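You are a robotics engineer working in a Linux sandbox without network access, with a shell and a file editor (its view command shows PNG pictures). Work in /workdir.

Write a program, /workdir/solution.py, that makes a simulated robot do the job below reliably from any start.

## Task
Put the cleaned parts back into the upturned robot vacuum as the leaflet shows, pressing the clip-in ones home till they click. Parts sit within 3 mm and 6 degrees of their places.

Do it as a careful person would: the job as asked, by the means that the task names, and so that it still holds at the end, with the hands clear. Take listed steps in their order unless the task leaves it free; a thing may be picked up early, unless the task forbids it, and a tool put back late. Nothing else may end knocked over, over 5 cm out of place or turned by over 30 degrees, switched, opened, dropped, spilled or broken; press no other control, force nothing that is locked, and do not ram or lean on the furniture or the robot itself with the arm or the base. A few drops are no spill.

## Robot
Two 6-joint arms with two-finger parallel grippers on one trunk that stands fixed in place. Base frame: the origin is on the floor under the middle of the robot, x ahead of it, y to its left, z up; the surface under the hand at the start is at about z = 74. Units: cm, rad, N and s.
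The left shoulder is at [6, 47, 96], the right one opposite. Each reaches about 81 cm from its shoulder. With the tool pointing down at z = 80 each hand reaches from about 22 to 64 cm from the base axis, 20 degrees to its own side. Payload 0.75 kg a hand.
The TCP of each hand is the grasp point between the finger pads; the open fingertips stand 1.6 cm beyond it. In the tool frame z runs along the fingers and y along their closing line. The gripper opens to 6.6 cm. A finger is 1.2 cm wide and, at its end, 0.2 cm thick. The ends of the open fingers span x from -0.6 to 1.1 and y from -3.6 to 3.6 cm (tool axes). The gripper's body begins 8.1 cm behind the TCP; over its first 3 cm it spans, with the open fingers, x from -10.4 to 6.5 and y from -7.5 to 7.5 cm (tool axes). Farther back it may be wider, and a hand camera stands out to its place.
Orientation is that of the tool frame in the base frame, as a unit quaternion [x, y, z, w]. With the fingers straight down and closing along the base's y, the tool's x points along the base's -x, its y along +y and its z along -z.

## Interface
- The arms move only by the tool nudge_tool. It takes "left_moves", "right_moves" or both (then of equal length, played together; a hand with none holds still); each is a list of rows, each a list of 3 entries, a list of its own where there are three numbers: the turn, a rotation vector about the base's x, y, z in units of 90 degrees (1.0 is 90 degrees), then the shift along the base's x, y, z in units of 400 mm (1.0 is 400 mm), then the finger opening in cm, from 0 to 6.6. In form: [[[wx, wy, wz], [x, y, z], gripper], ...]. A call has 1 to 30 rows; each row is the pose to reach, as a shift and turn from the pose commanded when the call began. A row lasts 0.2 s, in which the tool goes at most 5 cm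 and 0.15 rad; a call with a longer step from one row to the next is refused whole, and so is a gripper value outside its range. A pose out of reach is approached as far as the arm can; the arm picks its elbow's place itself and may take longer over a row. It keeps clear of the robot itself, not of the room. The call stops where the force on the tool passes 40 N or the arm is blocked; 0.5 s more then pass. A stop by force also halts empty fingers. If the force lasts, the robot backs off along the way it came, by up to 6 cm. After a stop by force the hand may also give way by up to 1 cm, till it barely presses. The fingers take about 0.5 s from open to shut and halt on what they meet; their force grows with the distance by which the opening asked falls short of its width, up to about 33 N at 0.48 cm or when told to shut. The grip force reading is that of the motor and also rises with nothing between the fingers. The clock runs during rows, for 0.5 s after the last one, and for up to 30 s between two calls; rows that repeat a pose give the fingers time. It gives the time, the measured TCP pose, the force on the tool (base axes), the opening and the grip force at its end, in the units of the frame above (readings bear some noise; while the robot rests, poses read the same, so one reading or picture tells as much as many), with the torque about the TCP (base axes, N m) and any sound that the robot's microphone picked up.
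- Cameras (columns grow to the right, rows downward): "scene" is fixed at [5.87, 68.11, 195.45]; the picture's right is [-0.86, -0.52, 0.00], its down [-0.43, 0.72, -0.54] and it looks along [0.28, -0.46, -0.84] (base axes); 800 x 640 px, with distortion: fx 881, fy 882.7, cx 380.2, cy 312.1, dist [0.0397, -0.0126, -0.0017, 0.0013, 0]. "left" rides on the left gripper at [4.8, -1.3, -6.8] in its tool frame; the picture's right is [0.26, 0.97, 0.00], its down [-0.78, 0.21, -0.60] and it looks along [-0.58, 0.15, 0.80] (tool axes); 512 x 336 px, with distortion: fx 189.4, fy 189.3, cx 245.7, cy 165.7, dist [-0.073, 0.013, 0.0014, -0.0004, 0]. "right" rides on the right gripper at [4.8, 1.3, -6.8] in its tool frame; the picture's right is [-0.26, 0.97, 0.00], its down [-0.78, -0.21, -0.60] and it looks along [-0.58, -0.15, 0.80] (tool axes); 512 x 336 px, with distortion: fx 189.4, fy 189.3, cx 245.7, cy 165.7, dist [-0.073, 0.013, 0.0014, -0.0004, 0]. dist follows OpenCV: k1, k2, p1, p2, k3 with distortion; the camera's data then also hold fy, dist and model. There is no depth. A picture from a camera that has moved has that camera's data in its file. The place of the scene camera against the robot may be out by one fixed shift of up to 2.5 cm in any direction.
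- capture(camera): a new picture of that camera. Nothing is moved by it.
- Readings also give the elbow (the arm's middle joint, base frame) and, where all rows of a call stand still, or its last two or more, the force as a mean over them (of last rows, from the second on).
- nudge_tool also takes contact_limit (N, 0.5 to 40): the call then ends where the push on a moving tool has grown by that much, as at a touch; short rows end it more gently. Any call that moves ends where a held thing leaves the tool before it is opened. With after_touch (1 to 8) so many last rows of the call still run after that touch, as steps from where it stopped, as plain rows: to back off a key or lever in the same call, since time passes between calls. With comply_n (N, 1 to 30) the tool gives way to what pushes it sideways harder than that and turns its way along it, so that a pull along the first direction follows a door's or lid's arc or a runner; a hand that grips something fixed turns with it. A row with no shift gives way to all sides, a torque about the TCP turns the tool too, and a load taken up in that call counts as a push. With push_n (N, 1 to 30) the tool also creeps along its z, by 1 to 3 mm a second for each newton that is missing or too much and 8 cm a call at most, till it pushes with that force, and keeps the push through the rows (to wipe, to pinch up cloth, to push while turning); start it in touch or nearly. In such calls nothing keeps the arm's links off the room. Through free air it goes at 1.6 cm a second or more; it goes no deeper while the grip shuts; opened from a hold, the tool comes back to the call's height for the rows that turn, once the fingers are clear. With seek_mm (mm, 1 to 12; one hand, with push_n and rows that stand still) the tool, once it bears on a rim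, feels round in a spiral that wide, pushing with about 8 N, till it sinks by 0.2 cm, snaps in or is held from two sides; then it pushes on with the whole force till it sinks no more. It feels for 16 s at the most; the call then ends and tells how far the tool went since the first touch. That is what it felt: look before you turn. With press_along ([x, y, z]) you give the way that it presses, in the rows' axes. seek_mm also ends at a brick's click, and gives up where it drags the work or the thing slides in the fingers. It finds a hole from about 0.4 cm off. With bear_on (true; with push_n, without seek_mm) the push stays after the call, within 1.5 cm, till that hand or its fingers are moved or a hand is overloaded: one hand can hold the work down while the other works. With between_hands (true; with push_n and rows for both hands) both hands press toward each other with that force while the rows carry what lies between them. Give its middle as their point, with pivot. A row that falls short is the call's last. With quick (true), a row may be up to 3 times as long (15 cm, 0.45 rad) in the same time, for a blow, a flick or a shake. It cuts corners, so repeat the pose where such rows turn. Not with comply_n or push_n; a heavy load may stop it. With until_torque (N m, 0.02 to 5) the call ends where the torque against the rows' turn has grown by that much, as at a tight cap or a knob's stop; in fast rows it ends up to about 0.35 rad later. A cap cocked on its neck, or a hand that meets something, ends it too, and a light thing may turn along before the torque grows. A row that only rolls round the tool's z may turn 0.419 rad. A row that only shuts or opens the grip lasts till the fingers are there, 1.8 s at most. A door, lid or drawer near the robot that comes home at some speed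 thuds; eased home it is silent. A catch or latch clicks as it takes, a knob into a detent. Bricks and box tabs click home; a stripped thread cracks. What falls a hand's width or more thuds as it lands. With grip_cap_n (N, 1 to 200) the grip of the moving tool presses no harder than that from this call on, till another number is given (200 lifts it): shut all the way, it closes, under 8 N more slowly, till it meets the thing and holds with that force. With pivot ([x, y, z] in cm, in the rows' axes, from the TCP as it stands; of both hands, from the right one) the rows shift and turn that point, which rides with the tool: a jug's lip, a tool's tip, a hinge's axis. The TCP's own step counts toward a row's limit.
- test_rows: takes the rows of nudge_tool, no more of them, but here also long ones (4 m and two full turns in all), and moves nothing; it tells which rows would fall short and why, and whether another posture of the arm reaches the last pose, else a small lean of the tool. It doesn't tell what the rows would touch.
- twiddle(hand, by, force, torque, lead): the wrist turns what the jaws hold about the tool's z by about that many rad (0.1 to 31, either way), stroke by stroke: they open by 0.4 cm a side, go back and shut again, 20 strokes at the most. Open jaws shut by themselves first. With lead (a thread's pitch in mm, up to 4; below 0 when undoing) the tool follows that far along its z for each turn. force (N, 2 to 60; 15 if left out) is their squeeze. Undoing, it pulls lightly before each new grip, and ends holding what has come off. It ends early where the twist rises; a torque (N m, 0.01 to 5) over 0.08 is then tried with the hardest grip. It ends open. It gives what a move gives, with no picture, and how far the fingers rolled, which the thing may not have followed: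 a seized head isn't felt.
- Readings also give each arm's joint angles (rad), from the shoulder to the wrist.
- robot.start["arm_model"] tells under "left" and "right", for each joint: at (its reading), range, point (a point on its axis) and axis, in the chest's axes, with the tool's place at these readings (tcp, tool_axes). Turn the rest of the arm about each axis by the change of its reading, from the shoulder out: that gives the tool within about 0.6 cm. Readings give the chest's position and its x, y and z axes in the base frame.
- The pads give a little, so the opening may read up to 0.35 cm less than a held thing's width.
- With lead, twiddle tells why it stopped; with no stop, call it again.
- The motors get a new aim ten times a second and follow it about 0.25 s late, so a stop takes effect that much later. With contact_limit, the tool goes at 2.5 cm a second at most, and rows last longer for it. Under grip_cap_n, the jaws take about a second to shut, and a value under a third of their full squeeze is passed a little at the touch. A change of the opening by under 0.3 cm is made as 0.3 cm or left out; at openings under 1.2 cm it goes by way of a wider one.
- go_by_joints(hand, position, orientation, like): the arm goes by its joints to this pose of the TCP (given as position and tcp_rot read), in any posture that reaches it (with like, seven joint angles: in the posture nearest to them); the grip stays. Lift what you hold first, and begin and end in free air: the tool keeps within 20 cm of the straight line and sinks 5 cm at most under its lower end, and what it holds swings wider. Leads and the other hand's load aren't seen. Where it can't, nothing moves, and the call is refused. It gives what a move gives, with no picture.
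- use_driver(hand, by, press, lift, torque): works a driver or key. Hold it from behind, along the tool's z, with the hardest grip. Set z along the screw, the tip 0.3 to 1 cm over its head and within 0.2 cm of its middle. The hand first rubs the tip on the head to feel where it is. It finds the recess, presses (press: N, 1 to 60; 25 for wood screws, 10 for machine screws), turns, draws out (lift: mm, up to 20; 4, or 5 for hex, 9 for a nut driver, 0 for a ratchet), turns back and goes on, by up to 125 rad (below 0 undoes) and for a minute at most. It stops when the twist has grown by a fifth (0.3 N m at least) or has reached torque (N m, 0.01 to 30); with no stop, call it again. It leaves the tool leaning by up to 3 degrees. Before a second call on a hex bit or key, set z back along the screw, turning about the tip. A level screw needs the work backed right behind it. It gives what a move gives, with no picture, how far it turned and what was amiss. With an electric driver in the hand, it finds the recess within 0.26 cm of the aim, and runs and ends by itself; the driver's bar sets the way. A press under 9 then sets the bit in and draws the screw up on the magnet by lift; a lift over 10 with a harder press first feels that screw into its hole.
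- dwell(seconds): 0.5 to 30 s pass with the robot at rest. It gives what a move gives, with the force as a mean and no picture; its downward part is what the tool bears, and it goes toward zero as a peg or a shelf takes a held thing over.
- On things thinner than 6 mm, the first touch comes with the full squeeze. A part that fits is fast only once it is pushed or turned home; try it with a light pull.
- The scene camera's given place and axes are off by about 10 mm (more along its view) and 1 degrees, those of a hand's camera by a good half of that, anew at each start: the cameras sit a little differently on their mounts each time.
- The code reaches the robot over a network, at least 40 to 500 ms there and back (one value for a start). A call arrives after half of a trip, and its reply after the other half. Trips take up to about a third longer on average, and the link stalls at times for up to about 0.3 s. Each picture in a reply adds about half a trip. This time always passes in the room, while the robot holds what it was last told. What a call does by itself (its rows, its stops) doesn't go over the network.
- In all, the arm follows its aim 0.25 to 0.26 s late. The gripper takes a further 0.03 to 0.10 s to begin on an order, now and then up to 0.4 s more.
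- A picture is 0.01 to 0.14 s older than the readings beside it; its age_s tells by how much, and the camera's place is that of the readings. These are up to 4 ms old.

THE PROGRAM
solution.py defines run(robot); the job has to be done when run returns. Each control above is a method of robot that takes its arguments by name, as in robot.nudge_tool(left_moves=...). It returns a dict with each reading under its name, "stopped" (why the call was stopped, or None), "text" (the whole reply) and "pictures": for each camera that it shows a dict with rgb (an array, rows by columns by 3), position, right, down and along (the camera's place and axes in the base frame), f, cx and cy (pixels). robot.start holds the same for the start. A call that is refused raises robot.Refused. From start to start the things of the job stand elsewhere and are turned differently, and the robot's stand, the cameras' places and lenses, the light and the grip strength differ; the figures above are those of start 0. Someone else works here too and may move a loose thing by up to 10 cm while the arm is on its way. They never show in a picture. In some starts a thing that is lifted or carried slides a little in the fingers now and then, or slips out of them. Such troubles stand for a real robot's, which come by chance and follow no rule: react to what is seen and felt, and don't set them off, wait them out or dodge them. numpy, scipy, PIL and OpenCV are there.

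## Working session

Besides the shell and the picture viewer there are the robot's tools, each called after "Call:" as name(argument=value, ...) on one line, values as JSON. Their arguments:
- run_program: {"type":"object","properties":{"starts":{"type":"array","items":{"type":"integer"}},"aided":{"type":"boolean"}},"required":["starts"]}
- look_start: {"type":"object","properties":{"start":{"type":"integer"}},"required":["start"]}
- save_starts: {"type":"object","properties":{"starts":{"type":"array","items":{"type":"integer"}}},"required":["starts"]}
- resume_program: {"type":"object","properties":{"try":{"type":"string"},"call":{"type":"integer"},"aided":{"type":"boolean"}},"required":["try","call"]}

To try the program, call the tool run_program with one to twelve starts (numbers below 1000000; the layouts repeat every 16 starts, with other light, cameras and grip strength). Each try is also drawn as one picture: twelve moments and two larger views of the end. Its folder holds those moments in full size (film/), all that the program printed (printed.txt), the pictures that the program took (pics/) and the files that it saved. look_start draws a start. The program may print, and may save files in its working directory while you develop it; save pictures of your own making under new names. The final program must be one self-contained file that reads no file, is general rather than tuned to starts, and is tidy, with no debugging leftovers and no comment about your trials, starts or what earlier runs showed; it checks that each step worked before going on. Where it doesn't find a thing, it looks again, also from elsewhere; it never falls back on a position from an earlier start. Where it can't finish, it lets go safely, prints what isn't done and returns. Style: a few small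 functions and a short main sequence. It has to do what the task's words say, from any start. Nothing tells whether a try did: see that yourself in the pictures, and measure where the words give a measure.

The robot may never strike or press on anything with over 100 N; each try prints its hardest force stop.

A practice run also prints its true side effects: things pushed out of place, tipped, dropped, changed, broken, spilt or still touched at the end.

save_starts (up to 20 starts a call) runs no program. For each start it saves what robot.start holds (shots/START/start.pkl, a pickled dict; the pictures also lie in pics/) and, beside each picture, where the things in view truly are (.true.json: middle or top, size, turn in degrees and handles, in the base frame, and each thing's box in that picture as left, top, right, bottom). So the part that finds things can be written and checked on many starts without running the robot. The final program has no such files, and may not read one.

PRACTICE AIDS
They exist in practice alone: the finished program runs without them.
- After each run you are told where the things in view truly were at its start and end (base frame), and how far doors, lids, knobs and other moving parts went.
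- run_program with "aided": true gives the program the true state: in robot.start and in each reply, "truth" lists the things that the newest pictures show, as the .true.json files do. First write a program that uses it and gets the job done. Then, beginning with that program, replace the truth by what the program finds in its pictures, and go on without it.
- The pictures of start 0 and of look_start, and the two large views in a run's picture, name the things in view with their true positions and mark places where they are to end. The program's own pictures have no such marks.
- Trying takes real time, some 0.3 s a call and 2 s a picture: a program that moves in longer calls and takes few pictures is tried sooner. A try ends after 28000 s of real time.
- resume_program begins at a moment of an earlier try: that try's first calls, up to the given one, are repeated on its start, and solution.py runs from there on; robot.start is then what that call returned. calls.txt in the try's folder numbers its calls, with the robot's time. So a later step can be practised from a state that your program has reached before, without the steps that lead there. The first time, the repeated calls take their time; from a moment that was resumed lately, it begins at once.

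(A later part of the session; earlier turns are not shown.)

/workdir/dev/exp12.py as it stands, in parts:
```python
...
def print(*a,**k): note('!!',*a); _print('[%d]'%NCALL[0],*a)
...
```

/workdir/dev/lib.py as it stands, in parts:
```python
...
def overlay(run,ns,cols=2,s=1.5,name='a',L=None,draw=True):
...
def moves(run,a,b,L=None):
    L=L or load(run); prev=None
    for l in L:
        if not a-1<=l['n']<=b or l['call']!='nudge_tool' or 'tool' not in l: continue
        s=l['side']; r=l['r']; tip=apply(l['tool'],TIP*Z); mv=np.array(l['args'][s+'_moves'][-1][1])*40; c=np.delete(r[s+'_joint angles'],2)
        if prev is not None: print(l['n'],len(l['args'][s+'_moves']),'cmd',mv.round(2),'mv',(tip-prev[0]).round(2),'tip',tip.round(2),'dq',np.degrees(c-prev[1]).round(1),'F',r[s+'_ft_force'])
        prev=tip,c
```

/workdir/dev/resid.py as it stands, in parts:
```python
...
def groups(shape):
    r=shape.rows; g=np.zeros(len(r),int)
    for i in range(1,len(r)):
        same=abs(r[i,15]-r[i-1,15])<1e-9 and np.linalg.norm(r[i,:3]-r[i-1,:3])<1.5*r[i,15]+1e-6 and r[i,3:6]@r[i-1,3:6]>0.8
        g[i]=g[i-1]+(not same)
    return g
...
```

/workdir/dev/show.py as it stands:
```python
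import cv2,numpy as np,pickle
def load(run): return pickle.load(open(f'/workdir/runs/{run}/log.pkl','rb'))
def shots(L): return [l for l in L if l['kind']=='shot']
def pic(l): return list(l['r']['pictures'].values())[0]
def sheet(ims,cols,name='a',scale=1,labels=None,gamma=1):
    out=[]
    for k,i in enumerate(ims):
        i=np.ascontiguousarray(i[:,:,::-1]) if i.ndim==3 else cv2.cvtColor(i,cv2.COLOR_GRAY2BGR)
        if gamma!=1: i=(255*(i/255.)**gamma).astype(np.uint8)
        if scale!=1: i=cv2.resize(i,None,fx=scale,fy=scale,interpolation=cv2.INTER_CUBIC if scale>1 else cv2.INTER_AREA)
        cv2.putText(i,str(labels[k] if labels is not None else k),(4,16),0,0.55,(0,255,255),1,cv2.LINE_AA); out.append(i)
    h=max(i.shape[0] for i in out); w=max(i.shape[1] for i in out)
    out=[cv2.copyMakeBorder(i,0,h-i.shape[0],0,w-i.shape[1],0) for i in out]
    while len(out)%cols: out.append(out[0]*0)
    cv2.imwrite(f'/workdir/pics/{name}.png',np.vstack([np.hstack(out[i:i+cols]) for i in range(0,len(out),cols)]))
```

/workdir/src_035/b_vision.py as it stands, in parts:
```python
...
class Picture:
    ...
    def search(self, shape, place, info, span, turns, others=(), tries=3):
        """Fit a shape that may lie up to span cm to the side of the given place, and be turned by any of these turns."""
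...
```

View /workdir/pics/b.png

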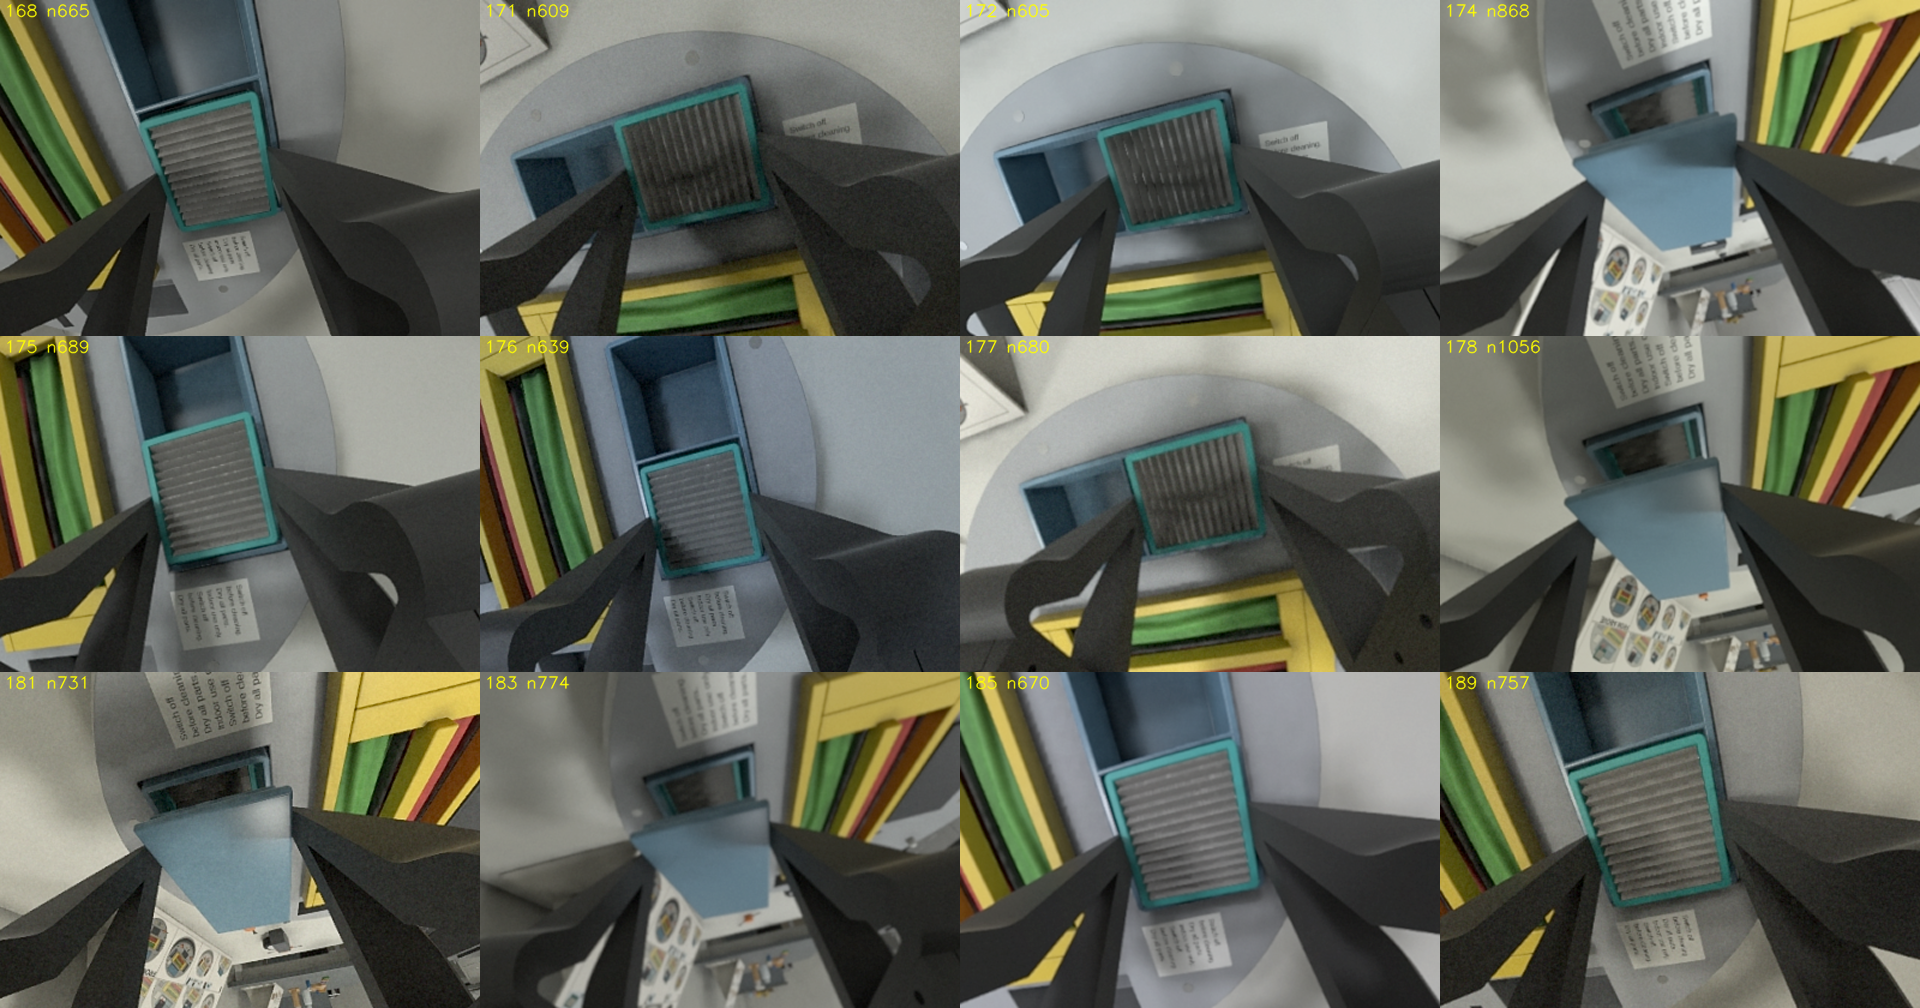

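```bash
cd /workdir/dev; cat > /tmp/lidstat.py <<'E'
import re,glob,numpy as np
np.set_printoptions(precision=2,suppress=True,linewidth=200)
for f in sorted(glob.glob('/workdir/runs/03[0136]*/trace.txt')):
    run=f.split('/')[-2]; on=False; seq=[]; app=None; low=None
    for l in open(f):
        if 'choose_route' in l:
            on='cassette lid' in l and 'turn None' not in l and 'NONE' not in l
            if on: head=re.search(r'(left|right) w\S+ tilt (\S+)',l).groups(); first=True
            low=None
        if not on: continue
        if ' approach ' in l: app=l
        if ' lower ' in l: low=l
        if ' check ' in l: low=low
        if 'find_deck_again' in l and '| rel' in l:
            rel=np.array(re.findall(r'-?[\d.]+',l.split('| rel')[1])[:6],float)
            if rel[2]<1.3:
                seq.append('%s%s(%.2f %.2f %.2f)'%('\n      '+head[0][0]+head[1]+' ' if first else '','+' if rel[2]<0.55 else '',*rel[:3])); first=False
    print(run,' '.join(seq).replace('\n      ',' ',1))
E
python3 /tmp/lidstat.py; awk '/choose_route n0 cassette lid/{p=1} /choose_route n0 swivel/{exit} p' ../runs/036_start183/trace.txt | tail -32 | cut -c1-150
```

```text
030_start141  r-10/-10 +(0.06 0.04 0.36)
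030_start142  r-25/-25 (0.09 0.03 0.62) (0.06 -0.08 0.61) (-0.00 -0.01 0.58) (-0.18 -0.12 0.73) 
      r40/40 +(-0.05 -0.00 0.46)
030_start143  r45/45 +(0.04 0.03 0.48)
030_start144  r40/40 +(0.03 0.01 0.25)
030_start145  r-20/-20 +(0.41 0.00 0.41)
030_start146  r-25/-25 +(-0.05 0.02 0.53)
030_start147  r1/0 +(-0.05 0.04 0.25)
030_start148  r-19/-20 +(0.10 -0.00 0.44)
030_start149  r-20/-20 +(0.09 0.11 0.43)
030_start150  r-30/-31 (0.05 -0.08 0.69) (-0.15 0.07 0.70) (-0.32 0.02 0.56) +(0.09 0.08 0.24)
030_start151  r-24/-25 (0.13 -0.02 0.68) (-0.03 0.05 0.61) (-0.00 0.07 0.61) +(0.04 0.02 0.30)
030_start153  r-15/-15 +(0.03 0.04 0.30)
031_start148  r-20/-20 (0.02 -0.15 0.73) +(-0.25 0.06 0.42)
031_start149  r-26/-24 +(0.03 0.06 0.53) +(0.02 0.07 0.53)
031_start152  r-5/-5 +(0.17 0.13 0.51) +(0.04 0.09 0.23)
031_start154  r1/0 +(0.04 0.07 0.31)
031_start155  r-5/-4 (0.17 -0.18 0.74) +(-0.04 0.05 0.39)
031_start156  r-25/-25 (-0.04 0.01 0.71) (-0.02 -0.03 0.72) (-0.04 0.00 0.71) (0.05 0.22 0.72) 
      r40/40 +(0.01 0.02 0.33)
031_start157 
031_start158  r-25/-25 +(0.50 -0.01 0.43)
031_start159  r45/45 +(-0.01 -0.00 0.41)
031_start164  r-20/-20 +(0.12 0.04 0.49)
031_start165  r-21/-20 +(0.14 0.05 0.40)
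031_start180  r-20/-20 (0.11 -0.06 0.56) +(-0.12 -0.00 0.54)
033_start160  r40/40 +(-0.00 -0.01 0.38)
033_start161  r-20/-20 (-0.09 0.19 0.65) (-0.12 0.12 0.61) (-0.16 0.20 0.63) +(-0.26 0.10 0.10)
033_start162  r-25/-25 +(0.02 -0.13 0.47)
033_start163  r1/1 +(0.01 -0.01 0.19)
033_start166  r-30/-31 (-0.10 0.16 0.61) (-0.13 -0.00 0.69) (-0.12 0.05 0.68) (-0.03 0.09 0.68) 
      r46/45 +(-0.23 -0.05 0.23)
033_start167  r-25/-24 (0.42 0.16 0.56) (-0.64 0.07 0.69) +(-0.06 0.13 0.21)
033_start169  r-15/-15 +(0.09 0.03 0.38)
033_start170  r1/0 +(0.04 0.03 0.24)
033_start173  r-10/-10 +(0.06 0.04 0.36)
033_start179  r1/0 +(-0.13 0.06 0.17)
033_start182  r-30/-30 +(0.08 0.06 0.35)
033_start186  r-1/-1 (0.04 0.02 0.57)
036_start168  r-5/-5 +(0.01 0.05 0.50)
036_start171  r-5/-5 +(0.02 0.08 0.19)
036_start172  r-25/-24 (0.07 -0.02 0.58) +(0.14 0.01 0.53)
036_start174  r-25/-25 (0.07 0.04 0.61) +(-0.25 0.19 0.35)
036_start175  r45/45 +(0.07 -0.04 0.40)
036_start176  r41/40 +(0.02 0.01 0.45)
036_start177  r-20/-20 +(0.11 0.02 0.35)
036_start178  r-25/-25 (-0.01 0.13 0.79) (-0.03 0.05 0.79) (-0.13 0.13 0.69) (-0.11 -0.02 0.78) 
      r40/40 +(-0.16 0.07 0.51) +(-0.18 0.06 0.31) (-0.05 0.03 1.18) +(-0.17 0.05 0.34) (0.11 0.01 1.24) (0.05 0.13 0.61) 
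      r-20/-20 (-0.03 0.05 0.59)
036_start181  r-21/-20 (-0.08 -0.05 0.57) (-0.11 -0.04 0.66) (-0.12 -0.01 0.61) +(-0.13 0.02 0.47)
036_start183  r-25/-25 (-0.02 0.30 0.83) (-0.11 0.23 0.83) (0.10 0.11 0.72) (-0.20 0.27 0.71) 
      r40/40 (-0.10 0.06 0.63) (-0.07 0.07 0.65) (-0.33 0.18 0.63) (-0.13 0.09 0.64) 
      r-25/-25 (-0.07 0.04 0.77) (-0.11 0.09 0.72) (-0.18 0.08 0.66) (0.03 0.06 0.66) 
      r15/15 (-0.21 0.31 0.70) (-0.16 0.12 0.73) (-0.35 0.04 0.62) (0.08 0.11 0.73) 
      r-19/-20 (0.11 -0.01 0.57) (-0.12 0.04 0.72) (-0.10 0.16 0.72) (-0.12 0.08 0.57) 
      r-20/-20 +(0.13 -0.03 0.46) 
      r42/40 (-0.06 -0.06 0.56) (0.00 0.04 0.57) +(0.02 0.11 0.49) +(-0.12 0.16 0.27)
036_start185  r-15/-15 (-0.10 0.19 0.86) (0.02 0.07 0.60) (0.07 0.04 0.62) (-0.20 -0.02 0.60) 
      r30/30 (-0.25 0.25 0.86) (-0.14 0.19 0.71) +(-0.01 0.11 0.40)
036_start189  r-15/-15 +(0.07 -0.06 0.45)
[1380] choose_route n0 cassette lid right w5.6 tilt 42/40 turn 180 from [54. -7.] to [54. -7.]
[1389] approach n6 [-0.08 0.02 0.04] rot [-0.3 0.2 0. ]
[1396] lower n7 above -0.10 off [-0.12 0.05] rot [-0.3 0.1 0.2] F [2.5 2.2 1.3]
[1399] check n0 q0.69 w5.47 held [-0.81 0.0 0.15] [-0.3 7.1 0.0]
[1401] check n0 q0.76 w5.47 held [-0.81 0.0 0.15] [-0.3 7.1 0.0]
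[1401] find_deck_again n0 q0.71 a273 d [-0.03 -0.05 -0.02] | rel [0.29 0.25 3.04] [0.1 0.1 0.1]
[1409] approach n8 [-0.03 0. 0.09] rot [ 0.2 -0.5 -0. ]
[1414] lower n5 above 0.29 off [0. 0.07] rot [ 0.7 -0.5 0.1] F [-4.2 -1. 3.4]
[1415] check n0 q0.69 w5.47 held [-0.81 0.0 0.15] [-0.3 7.1 0.0]
[1415] find_deck_again n0 q0.60 a193 d [-0.01 0.06 0.03] | rel [-0.06 -0.06 0.56] [0.2 0.6 0.1]
[1417] check n0 q0.59 w5.47 held [-0.81 0.0 0.15] [-0.3 7.1 0.0]
[1417] find_deck_again n0 q0.69 a225 d [ 0.05 -0.05 0.01] | rel [0.43 -0.36 1.4] [-1.2 -0.6 0.2]
[1426] approach n9 [-0.03 -0.02 0.01] rot [ 0.4 -0.5 -0.2]
[1431] lower n5 above 0.25 off [0.04 0.04] rot [ 0.8 -0.6 -0.1] F [-2.7 -1.5 2.7]
[1432] check n0 q0.69 w5.47 held [-0.81 0.0 0.15] [-0.3 7.1 0.0]
[1432] find_deck_again n0 q0.64 a164 d [-0.03 0.02 0. ] | rel [0.0 0.04 0.57] [0.4 0.8 -0.0]
[1434] check n0 q0.78 w5.47 held [-0.81 0.0 0.15] [-0.3 7.1 0.0]
[1434] find_deck_again n0 q0.69 a233 d [-0. -0.01 -0.01] | rel [0.21 -0.2 1.68] [-0.6 -0.1 0.4]
[1442] approach n8 [-0.01 -0.05 0.06] rot [-0.2 -0.5 -0. ]
[1454] lower n12 above 0.18 off [0.11 0.05] rot [ 1.2 -0.9 -0.8] F [7.2 6.1 1.1]
[1455] check n0 q0.64 w5.47 held [-0.81 0.0 0.15] [-0.3 7.1 0.0]
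[1455] find_deck_again n0 q0.65 a162 d [0. 0. 0.03] | rel [0.02 0.11 0.49] [0.7 1.3 -0.9]
[1457] check n0 q0.77 w5.47 held [-0.81 0.0 0.15] [-0.3 7.1 0.0]
[1457] find_deck_again n0 q0.69 a237 d [ 0.03 -0.04 -0.02] | rel [0.65 -0.11 1.88] [-0.2 -0.3 -0.3]
[1464] approach n7 [-0.03 0.03 0.09] rot [-0.1 0.1 0.2]
[1467] lower n3 above -0.05 off [0.01 0.09] rot [ 0.5 0. -0.4] F [10.4 6. 1.5]
[1468] check n0 q0.66 w5.47 held [-0.81 0.0 0.15] [-0.3 7.1 0.0]
[1468] find_deck_again n0 q0.65 a167 d [ 0.05 -0.01 0.01] | rel [-0.12 0.16 0.27] [-0.2 0.4 -0.4]
[1482] HEARD snap F [4.1 3.3 1.5]
[1488] approach n14 [ 0.06 -0.05 0.04] rot [-0.3 -0.1 -0.1]
[1492] lower n4 above 0.96 off [0.1 0.03] rot [ 0.1 -0.5 -0.1] F [2.4 1.7 4.2]
[1493] press n22 HOME clicked True
```

```bash
cd /workdir; grep -l "seek_mm" -r dev src* *.py *.md 2>/dev/null | head; ls; ls dev | tr '\n' ' '; cd dev; python3 -c "
from lib import *
moves('036_start183',717,731)
moves('036_start183',829,860)
overlay('036_start183',[730,841,1093,1468],2,1.9)"
```

```text
dev
pics
runs
shots
solution.py
src
src_016
src_017
src_019
src_021
src_025
src_029
src_031
src_033
src_035
start0
an1.py an2.py att.py ba.py base0.py body.pkl body1.py build.sh calib_logs.py cas.py closeup.py crops.py deckdet.py depth.py det.py det2.py e1.py ed.py ends.py ends_029.txt episodes.pkl episodes.py exp1.py exp10.py exp11.py exp12.py exp13.py exp14.py exp2.py exp3.py exp4.py exp5.py exp6.py exp7.py exp8.py exp9.py feas.py feasf.py final_a.py final_b.py fing.pkl fitarm.py fitfing.py fitfing2.py fitfing3.py fitparts.py fitvac.py frames.pkl helds.py hidden.py hooks.py hts.py inj.py judge.py lab.py layouts.py lib.py margins.py names.py obl.py pr.sh q.py rank.py rank2.py recog.py replay.py resid.py seq.py shots.py show.py slides.py sm.sh st1.py st2.py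 st3.py stand2.pkl sv1.py sv2.py sv3.py sv4.py sv5.py sv6.py svall.py t1.py t2.py t_slip.py tones.py trace.py v0.py vac.pkl 718 2 cmd [ 0.53 -0.06  0.03] mv [ 0.36 -0.09 -0.07] tip [ 54.08 -10.02  83.84] dq [-0.2  1.  -1.8  0.   1.1  0. ] F [-9.4, -3.8, -1.0]
719 2 cmd [ 0.11 -0.12 -0.43] mv [ 0.1  -0.11 -0.5 ] tip [ 54.18 -10.13  83.34] dq [-0.2  0.5 -0.1  0.  -0.1 -0.1] F [-8.8, -3.8, 0.6]
720 2 cmd [-0.07 -0.26 -0.5 ] mv [ 0.15 -0.15 -0.28] tip [ 54.33 -10.28  83.06] dq [-0.2  0.   0.7  0.1 -1.  -0.7] F [3.1, 2.0, 0.6]
721 2 cmd [-0.02 -0.06 -0.35] mv [ 0.03 -0.1  -0.26] tip [ 54.36 -10.38  82.8 ] dq [-0.1  0.   0.5  0.1 -0.5 -0.4] F [-0.6, -0.8, 1.9]
722 2 cmd [ 0.03 -0.01 -0.08] mv [ 0.01 -0.01 -0.02] tip [ 54.37 -10.39  82.78] dq [ 0.   0.   0.   0.1 -0.1  0. ] F [-0.6, 0.0, 1.0]
723 2 cmd [ 0.03  0.   -0.13] mv [ 0.02  0.   -0.04] tip [ 54.39 -10.39  82.74] dq [ 0.   0.   0.   0.  -0.1 -0.1] F [-0.4, 0.0, 2.3]
724 2 cmd [0.05 0.04 0.02] mv [-0.06 -0.05 -0.3 ] tip [ 54.34 -10.43  82.44] dq [0.  0.3 0.  0.  0.1 0. ] F [-7.2, -4.2, 0.9]
725 2 cmd [-0.15  0.33 -0.32] mv [ 0.06  0.03 -0.12] tip [ 54.4  -10.4   82.33] dq [ 0.   0.2  0.   0.  -0.3  0. ] F [-6.1, -3.6, 1.4]
726 2 cmd [-0.17 -0.01 -0.1 ] mv [ 0.1   0.04 -0.02] tip [ 54.5  -10.36  82.31] dq [ 0.   0.   0.1  0.1 -0.4  0. ] F [1.9, -0.1, 3.0]
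727 2 cmd [-0.    0.   -0.23] mv [ 0.04  0.04 -0.01] tip [ 54.54 -10.32  82.3 ] dq [ 0.   0.   0.   0.  -0.2  0. ] F [1.6, 0.0, 3.2]
728 2 cmd [ 0.   -0.   -0.23] mv [ 0.06  0.05 -0.04] tip [ 54.6  -10.27  82.27] dq [ 0.   0.   0.1  0.2 -0.3 -0.2] F [2.2, 1.5, 5.5]
729 2 cmd [0.  0.  0.6] mv [-0.02  0.   -0.  ] tip [ 54.58 -10.27  82.26] dq [0.  0.  0.  0.1 0.1 0. ] F [-2.4, -1.2, 2.6]
731 5 cmd [0.2  0.11 3.62] mv [-0.41 -0.18  1.59] tip [ 54.17 -10.45  83.86] dq [ 0.  -1.  -1.5 -0.8  3.6  1.8] F [-0.4, -0.9, -2.7]
830 2 cmd [ 0.47 -0.06  0.01] mv [ 0.13 -0.22 -0.33] tip [53.75 -6.71 83.44] dq [-0.3  0.5 -0.5 -0.2  0.5  0. ] F [-8.9, -4.5, 0.2]
831 2 cmd [ 0.21 -0.11 -0.38] mv [ 0.12 -0.11 -0.39] tip [53.87 -6.82 83.05] dq [-0.1  0.6 -0.4  0.   0.   0.1] F [-8.9, -4.0, 0.3]
832 2 cmd [ 0.27 -0.16 -0.38] mv [ 0.37 -0.22 -0.41] tip [54.24 -7.04 82.64] dq [-0.3  0.8 -0.7  0.   0.1  0. ] F [-8.4, -3.5, 0.4]
833 2 cmd [-0.02 -0.01 -0.33] mv [ 0.09  0.05 -0.1 ] tip [54.33 -7.   82.54] dq [ 0.   0.2 -0.1  0.1 -0.2 -0.5] F [-3.0, -1.3, 1.6]
834 2 cmd [-0.19 -0.1   0.15] mv [-0.09 -0.06 -0.2 ] tip [54.24 -7.05 82.34] dq [-0.1  0.   0.4  0.1 -0.2 -0.2] F [3.9, 2.3, -0.4]
835 2 cmd [-0.27  0.23 -0.64] mv [-0.03 -0.06 -0.39] tip [54.2  -7.11 81.95] dq [ 0.   0.   0.9  0.5 -1.  -0.6] F [2.8, 1.9, 0.3]
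836 2 cmd [ 0.01  0.16 -0.43] mv [ 0.08  0.06 -0.05] tip [54.28 -7.05 81.91] dq [ 0.   0.   0.   0.2 -0.2 -0.1] F [-3.5, -2.2, 3.5]
837 2 cmd [ 0.01  0.14 -0.07] mv [-0.02  0.07 -0.08] tip [54.26 -6.98 81.83] dq [ 0.1  0.2 -0.1  0.1 -0.1  0. ] F [-9.2, -4.9, 4.6]
838 2 cmd [-0.1  -0.13  0.04] mv [-0.  0. -0.] tip [54.26 -6.97 81.83] dq [ 0.   0.   0.   0.1  0.  -0.1] F [0.2, 0.0, 3.8]
839 2 cmd [-0.07  0.02 -0.07] mv [-0.    0.01  0.  ] tip [54.26 -6.96 81.83] dq [ 0.   0.   0.   0.   0.  -0.1] F [0.6, -0.4, 4.7]
840 2 cmd [0.   0.   0.38] mv [0. 0. 0.] tip [54.26 -6.96 81.83] dq [0. 0. 0. 0. 0. 0.] F [0.4, 0.0, 2.2]
842 5 cmd [0.3  0.18 3.55] mv [-0.15  0.01  1.73] tip [54.1  -6.95 83.56] dq [ 0.  -1.3 -1.2 -1.3  2.5  2.2] F [1.9, 0.6, -3.2]
844 6 cmd [-0.53 -0.18 -1.43] mv [-0.25  0.4   0.73] tip [53.85 -6.55 84.29] dq [ 0.6 -1.4  1.5  0.2 -1.3  0. ] F [0.5, 1.2, 0.8]
845 2 cmd [ 0.09 -0.13 -0.4 ] mv [-0.12 -0.07 -0.48] tip [53.73 -6.62 83.8 ] dq [ 0.   0.3  0.3  0.2 -0.2 -0.5] F [-2.0, -0.8, 2.1]
846 2 cmd [ 0.16 -0.22 -0.42] mv [ 0.16 -0.25 -0.41] tip [53.89 -6.87 83.39] dq [-0.3  0.4  0.   0.3 -0.2 -0.7] F [0.0, -0.4, 1.6]
847 2 cmd [0.43 0.07 0.06] mv [ 0.18 -0.04 -0.37] tip [54.07 -6.92 83.02] dq [-0.1  0.9 -0.9 -0.1  0.6  0. ] F [-9.1, -3.0, 1.0]
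848 2 cmd [ 0.03 -0.11 -0.54] mv [ 0.1  -0.15 -0.39] tip [54.18 -7.07 82.63] dq [-0.2  0.4 -0.1  0.  -0.2  0. ] F [-4.5, -2.0, 1.6]
849 2 cmd [ 0.1   0.08 -0.04] mv [-0.02 -0.03 -0.31] tip [54.16 -7.1  82.32] dq [ 0.   0.3 -0.1  0.   0.   0. ] F [-8.5, -2.7, 1.2]
850 2 cmd [ 0.09  0.08 -0.31] mv [ 0.18  0.1  -0.26] tip [54.34 -7.   82.06] dq [ 0.   0.6 -0.6  0.  -0.1  0. ] F [-8.1, -3.8, 2.7]
851 2 cmd [-0.28 -0.21 -0.11] mv [-0.06  0.01 -0.21] tip [54.28 -6.99 81.85] dq [ 0.   0.   0.6  0.5 -0.5 -0.7] F [5.8, 3.1, 0.1]
852 2 cmd [-0.05 -0.04  0.  ] mv [-0.01  0.01  0.  ] tip [54.27 -6.98 81.85] dq [ 0.   0.   0.   0.1 -0.1  0. ] F [5.2, 4.4, 0.9]
853 2 cmd [-0.05 -0.06 -0.02] mv [-0.03  0.01 -0.03] tip [54.25 -6.96 81.82] dq [ 0.   0.   0.2  0.2 -0.1 -0.3] F [7.1, 3.8, 0.0]
854 2 cmd [ 0.    0.   -0.13] mv [-0.    0.   -0.01] tip [54.25 -6.96 81.81] dq [ 0.  -0.1  0.1  0.1  0.  -0.1] F [6.9, 3.8, 3.1]
855 2 cmd [ 0.    0.   -0.13] mv [0. 0. 0.] tip [54.25 -6.96 81.81] dq [ 0.   0.   0.   0.  -0.1  0. ] F [6.0, 3.9, 2.4]
856 2 cmd [-0.   -0.   -0.13] mv [ 0.01  0.   -0.  ] tip [54.26 -6.96 81.81] dq [ 0.   0.   0.   0.   0.  -0.1] F [4.8, 3.0, 3.1]
857 2 cmd [ 0.   -0.   -0.13] mv [0.   0.01 0.  ] tip [54.26 -6.95 81.81] dq [ 0.   0.   0.1  0.1 -0.1 -0.1] F [3.8, 2.4, 3.0]
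858 2 cmd [ 0.   -0.   -0.13] mv [ 0. -0. -0.] tip [54.26 -6.95 81.81] dq [-0.1  0.   0.2  0.4 -0.1 -0.5] F [5.8, 3.6, 4.9]
859 2 cmd [ 0.  -0.   0.6] mv [0.   0.   0.01] tip [54.26 -6.95 81.82] dq [ 0.  -0.1  0.   0.   0.   0.1] F [5.3, 4.0, 1.8]
```

View /workdir/pics/a.png

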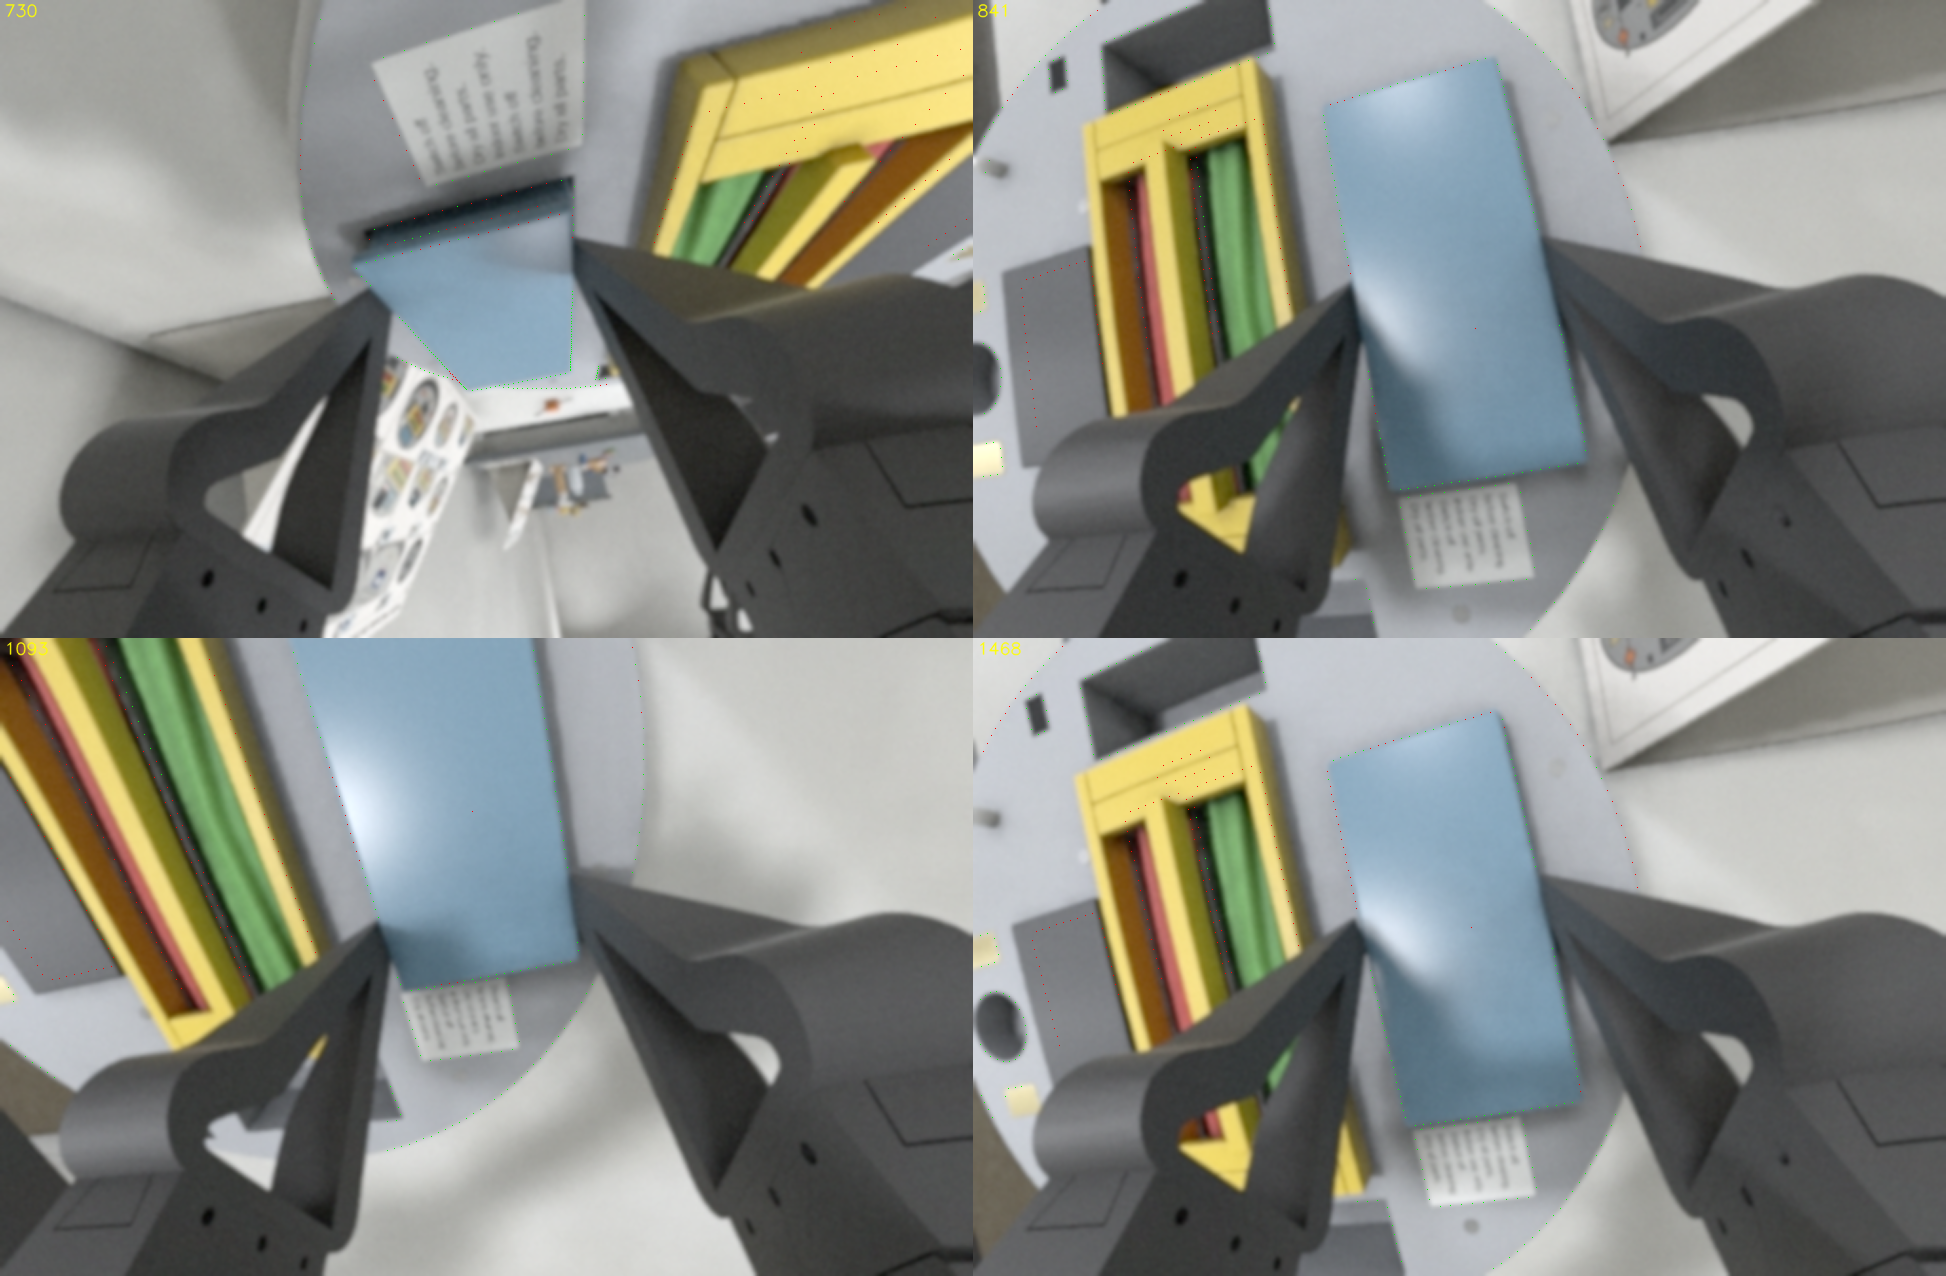

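```bash
cd /workdir; ls; ls src; diff -rq src src_035; wc -l src/*.py; cat dev/build.sh
```

```text
dev
pics
runs
shots
solution.py
src
src_016
src_017
src_019
src_021
src_025
src_029
src_031
src_033
src_035
start0
a_geometry.py
b_vision.py
c_robot_model.py
d_deck.py
f_calibrate.py
g_plan.py
h_arm.py
i_find.py
j_handle.py
k_main.py
    98 src/a_geometry.py
   284 src/b_vision.py
    89 src/c_robot_model.py
   219 src/d_deck.py
   103 src/f_calibrate.py
    98 src/g_plan.py
   219 src/h_arm.py
   326 src/i_find.py
   278 src/j_handle.py
   220 src/k_main.py
  1934 total
#!/bin/bash
# build.sh [dev tail files...]
cd /workdir; cat src/[a-z]_*.py "$@" > solution.py; python3 -c "import ast;ast.parse(open('solution.py').read())" && wc -l solution.py
```

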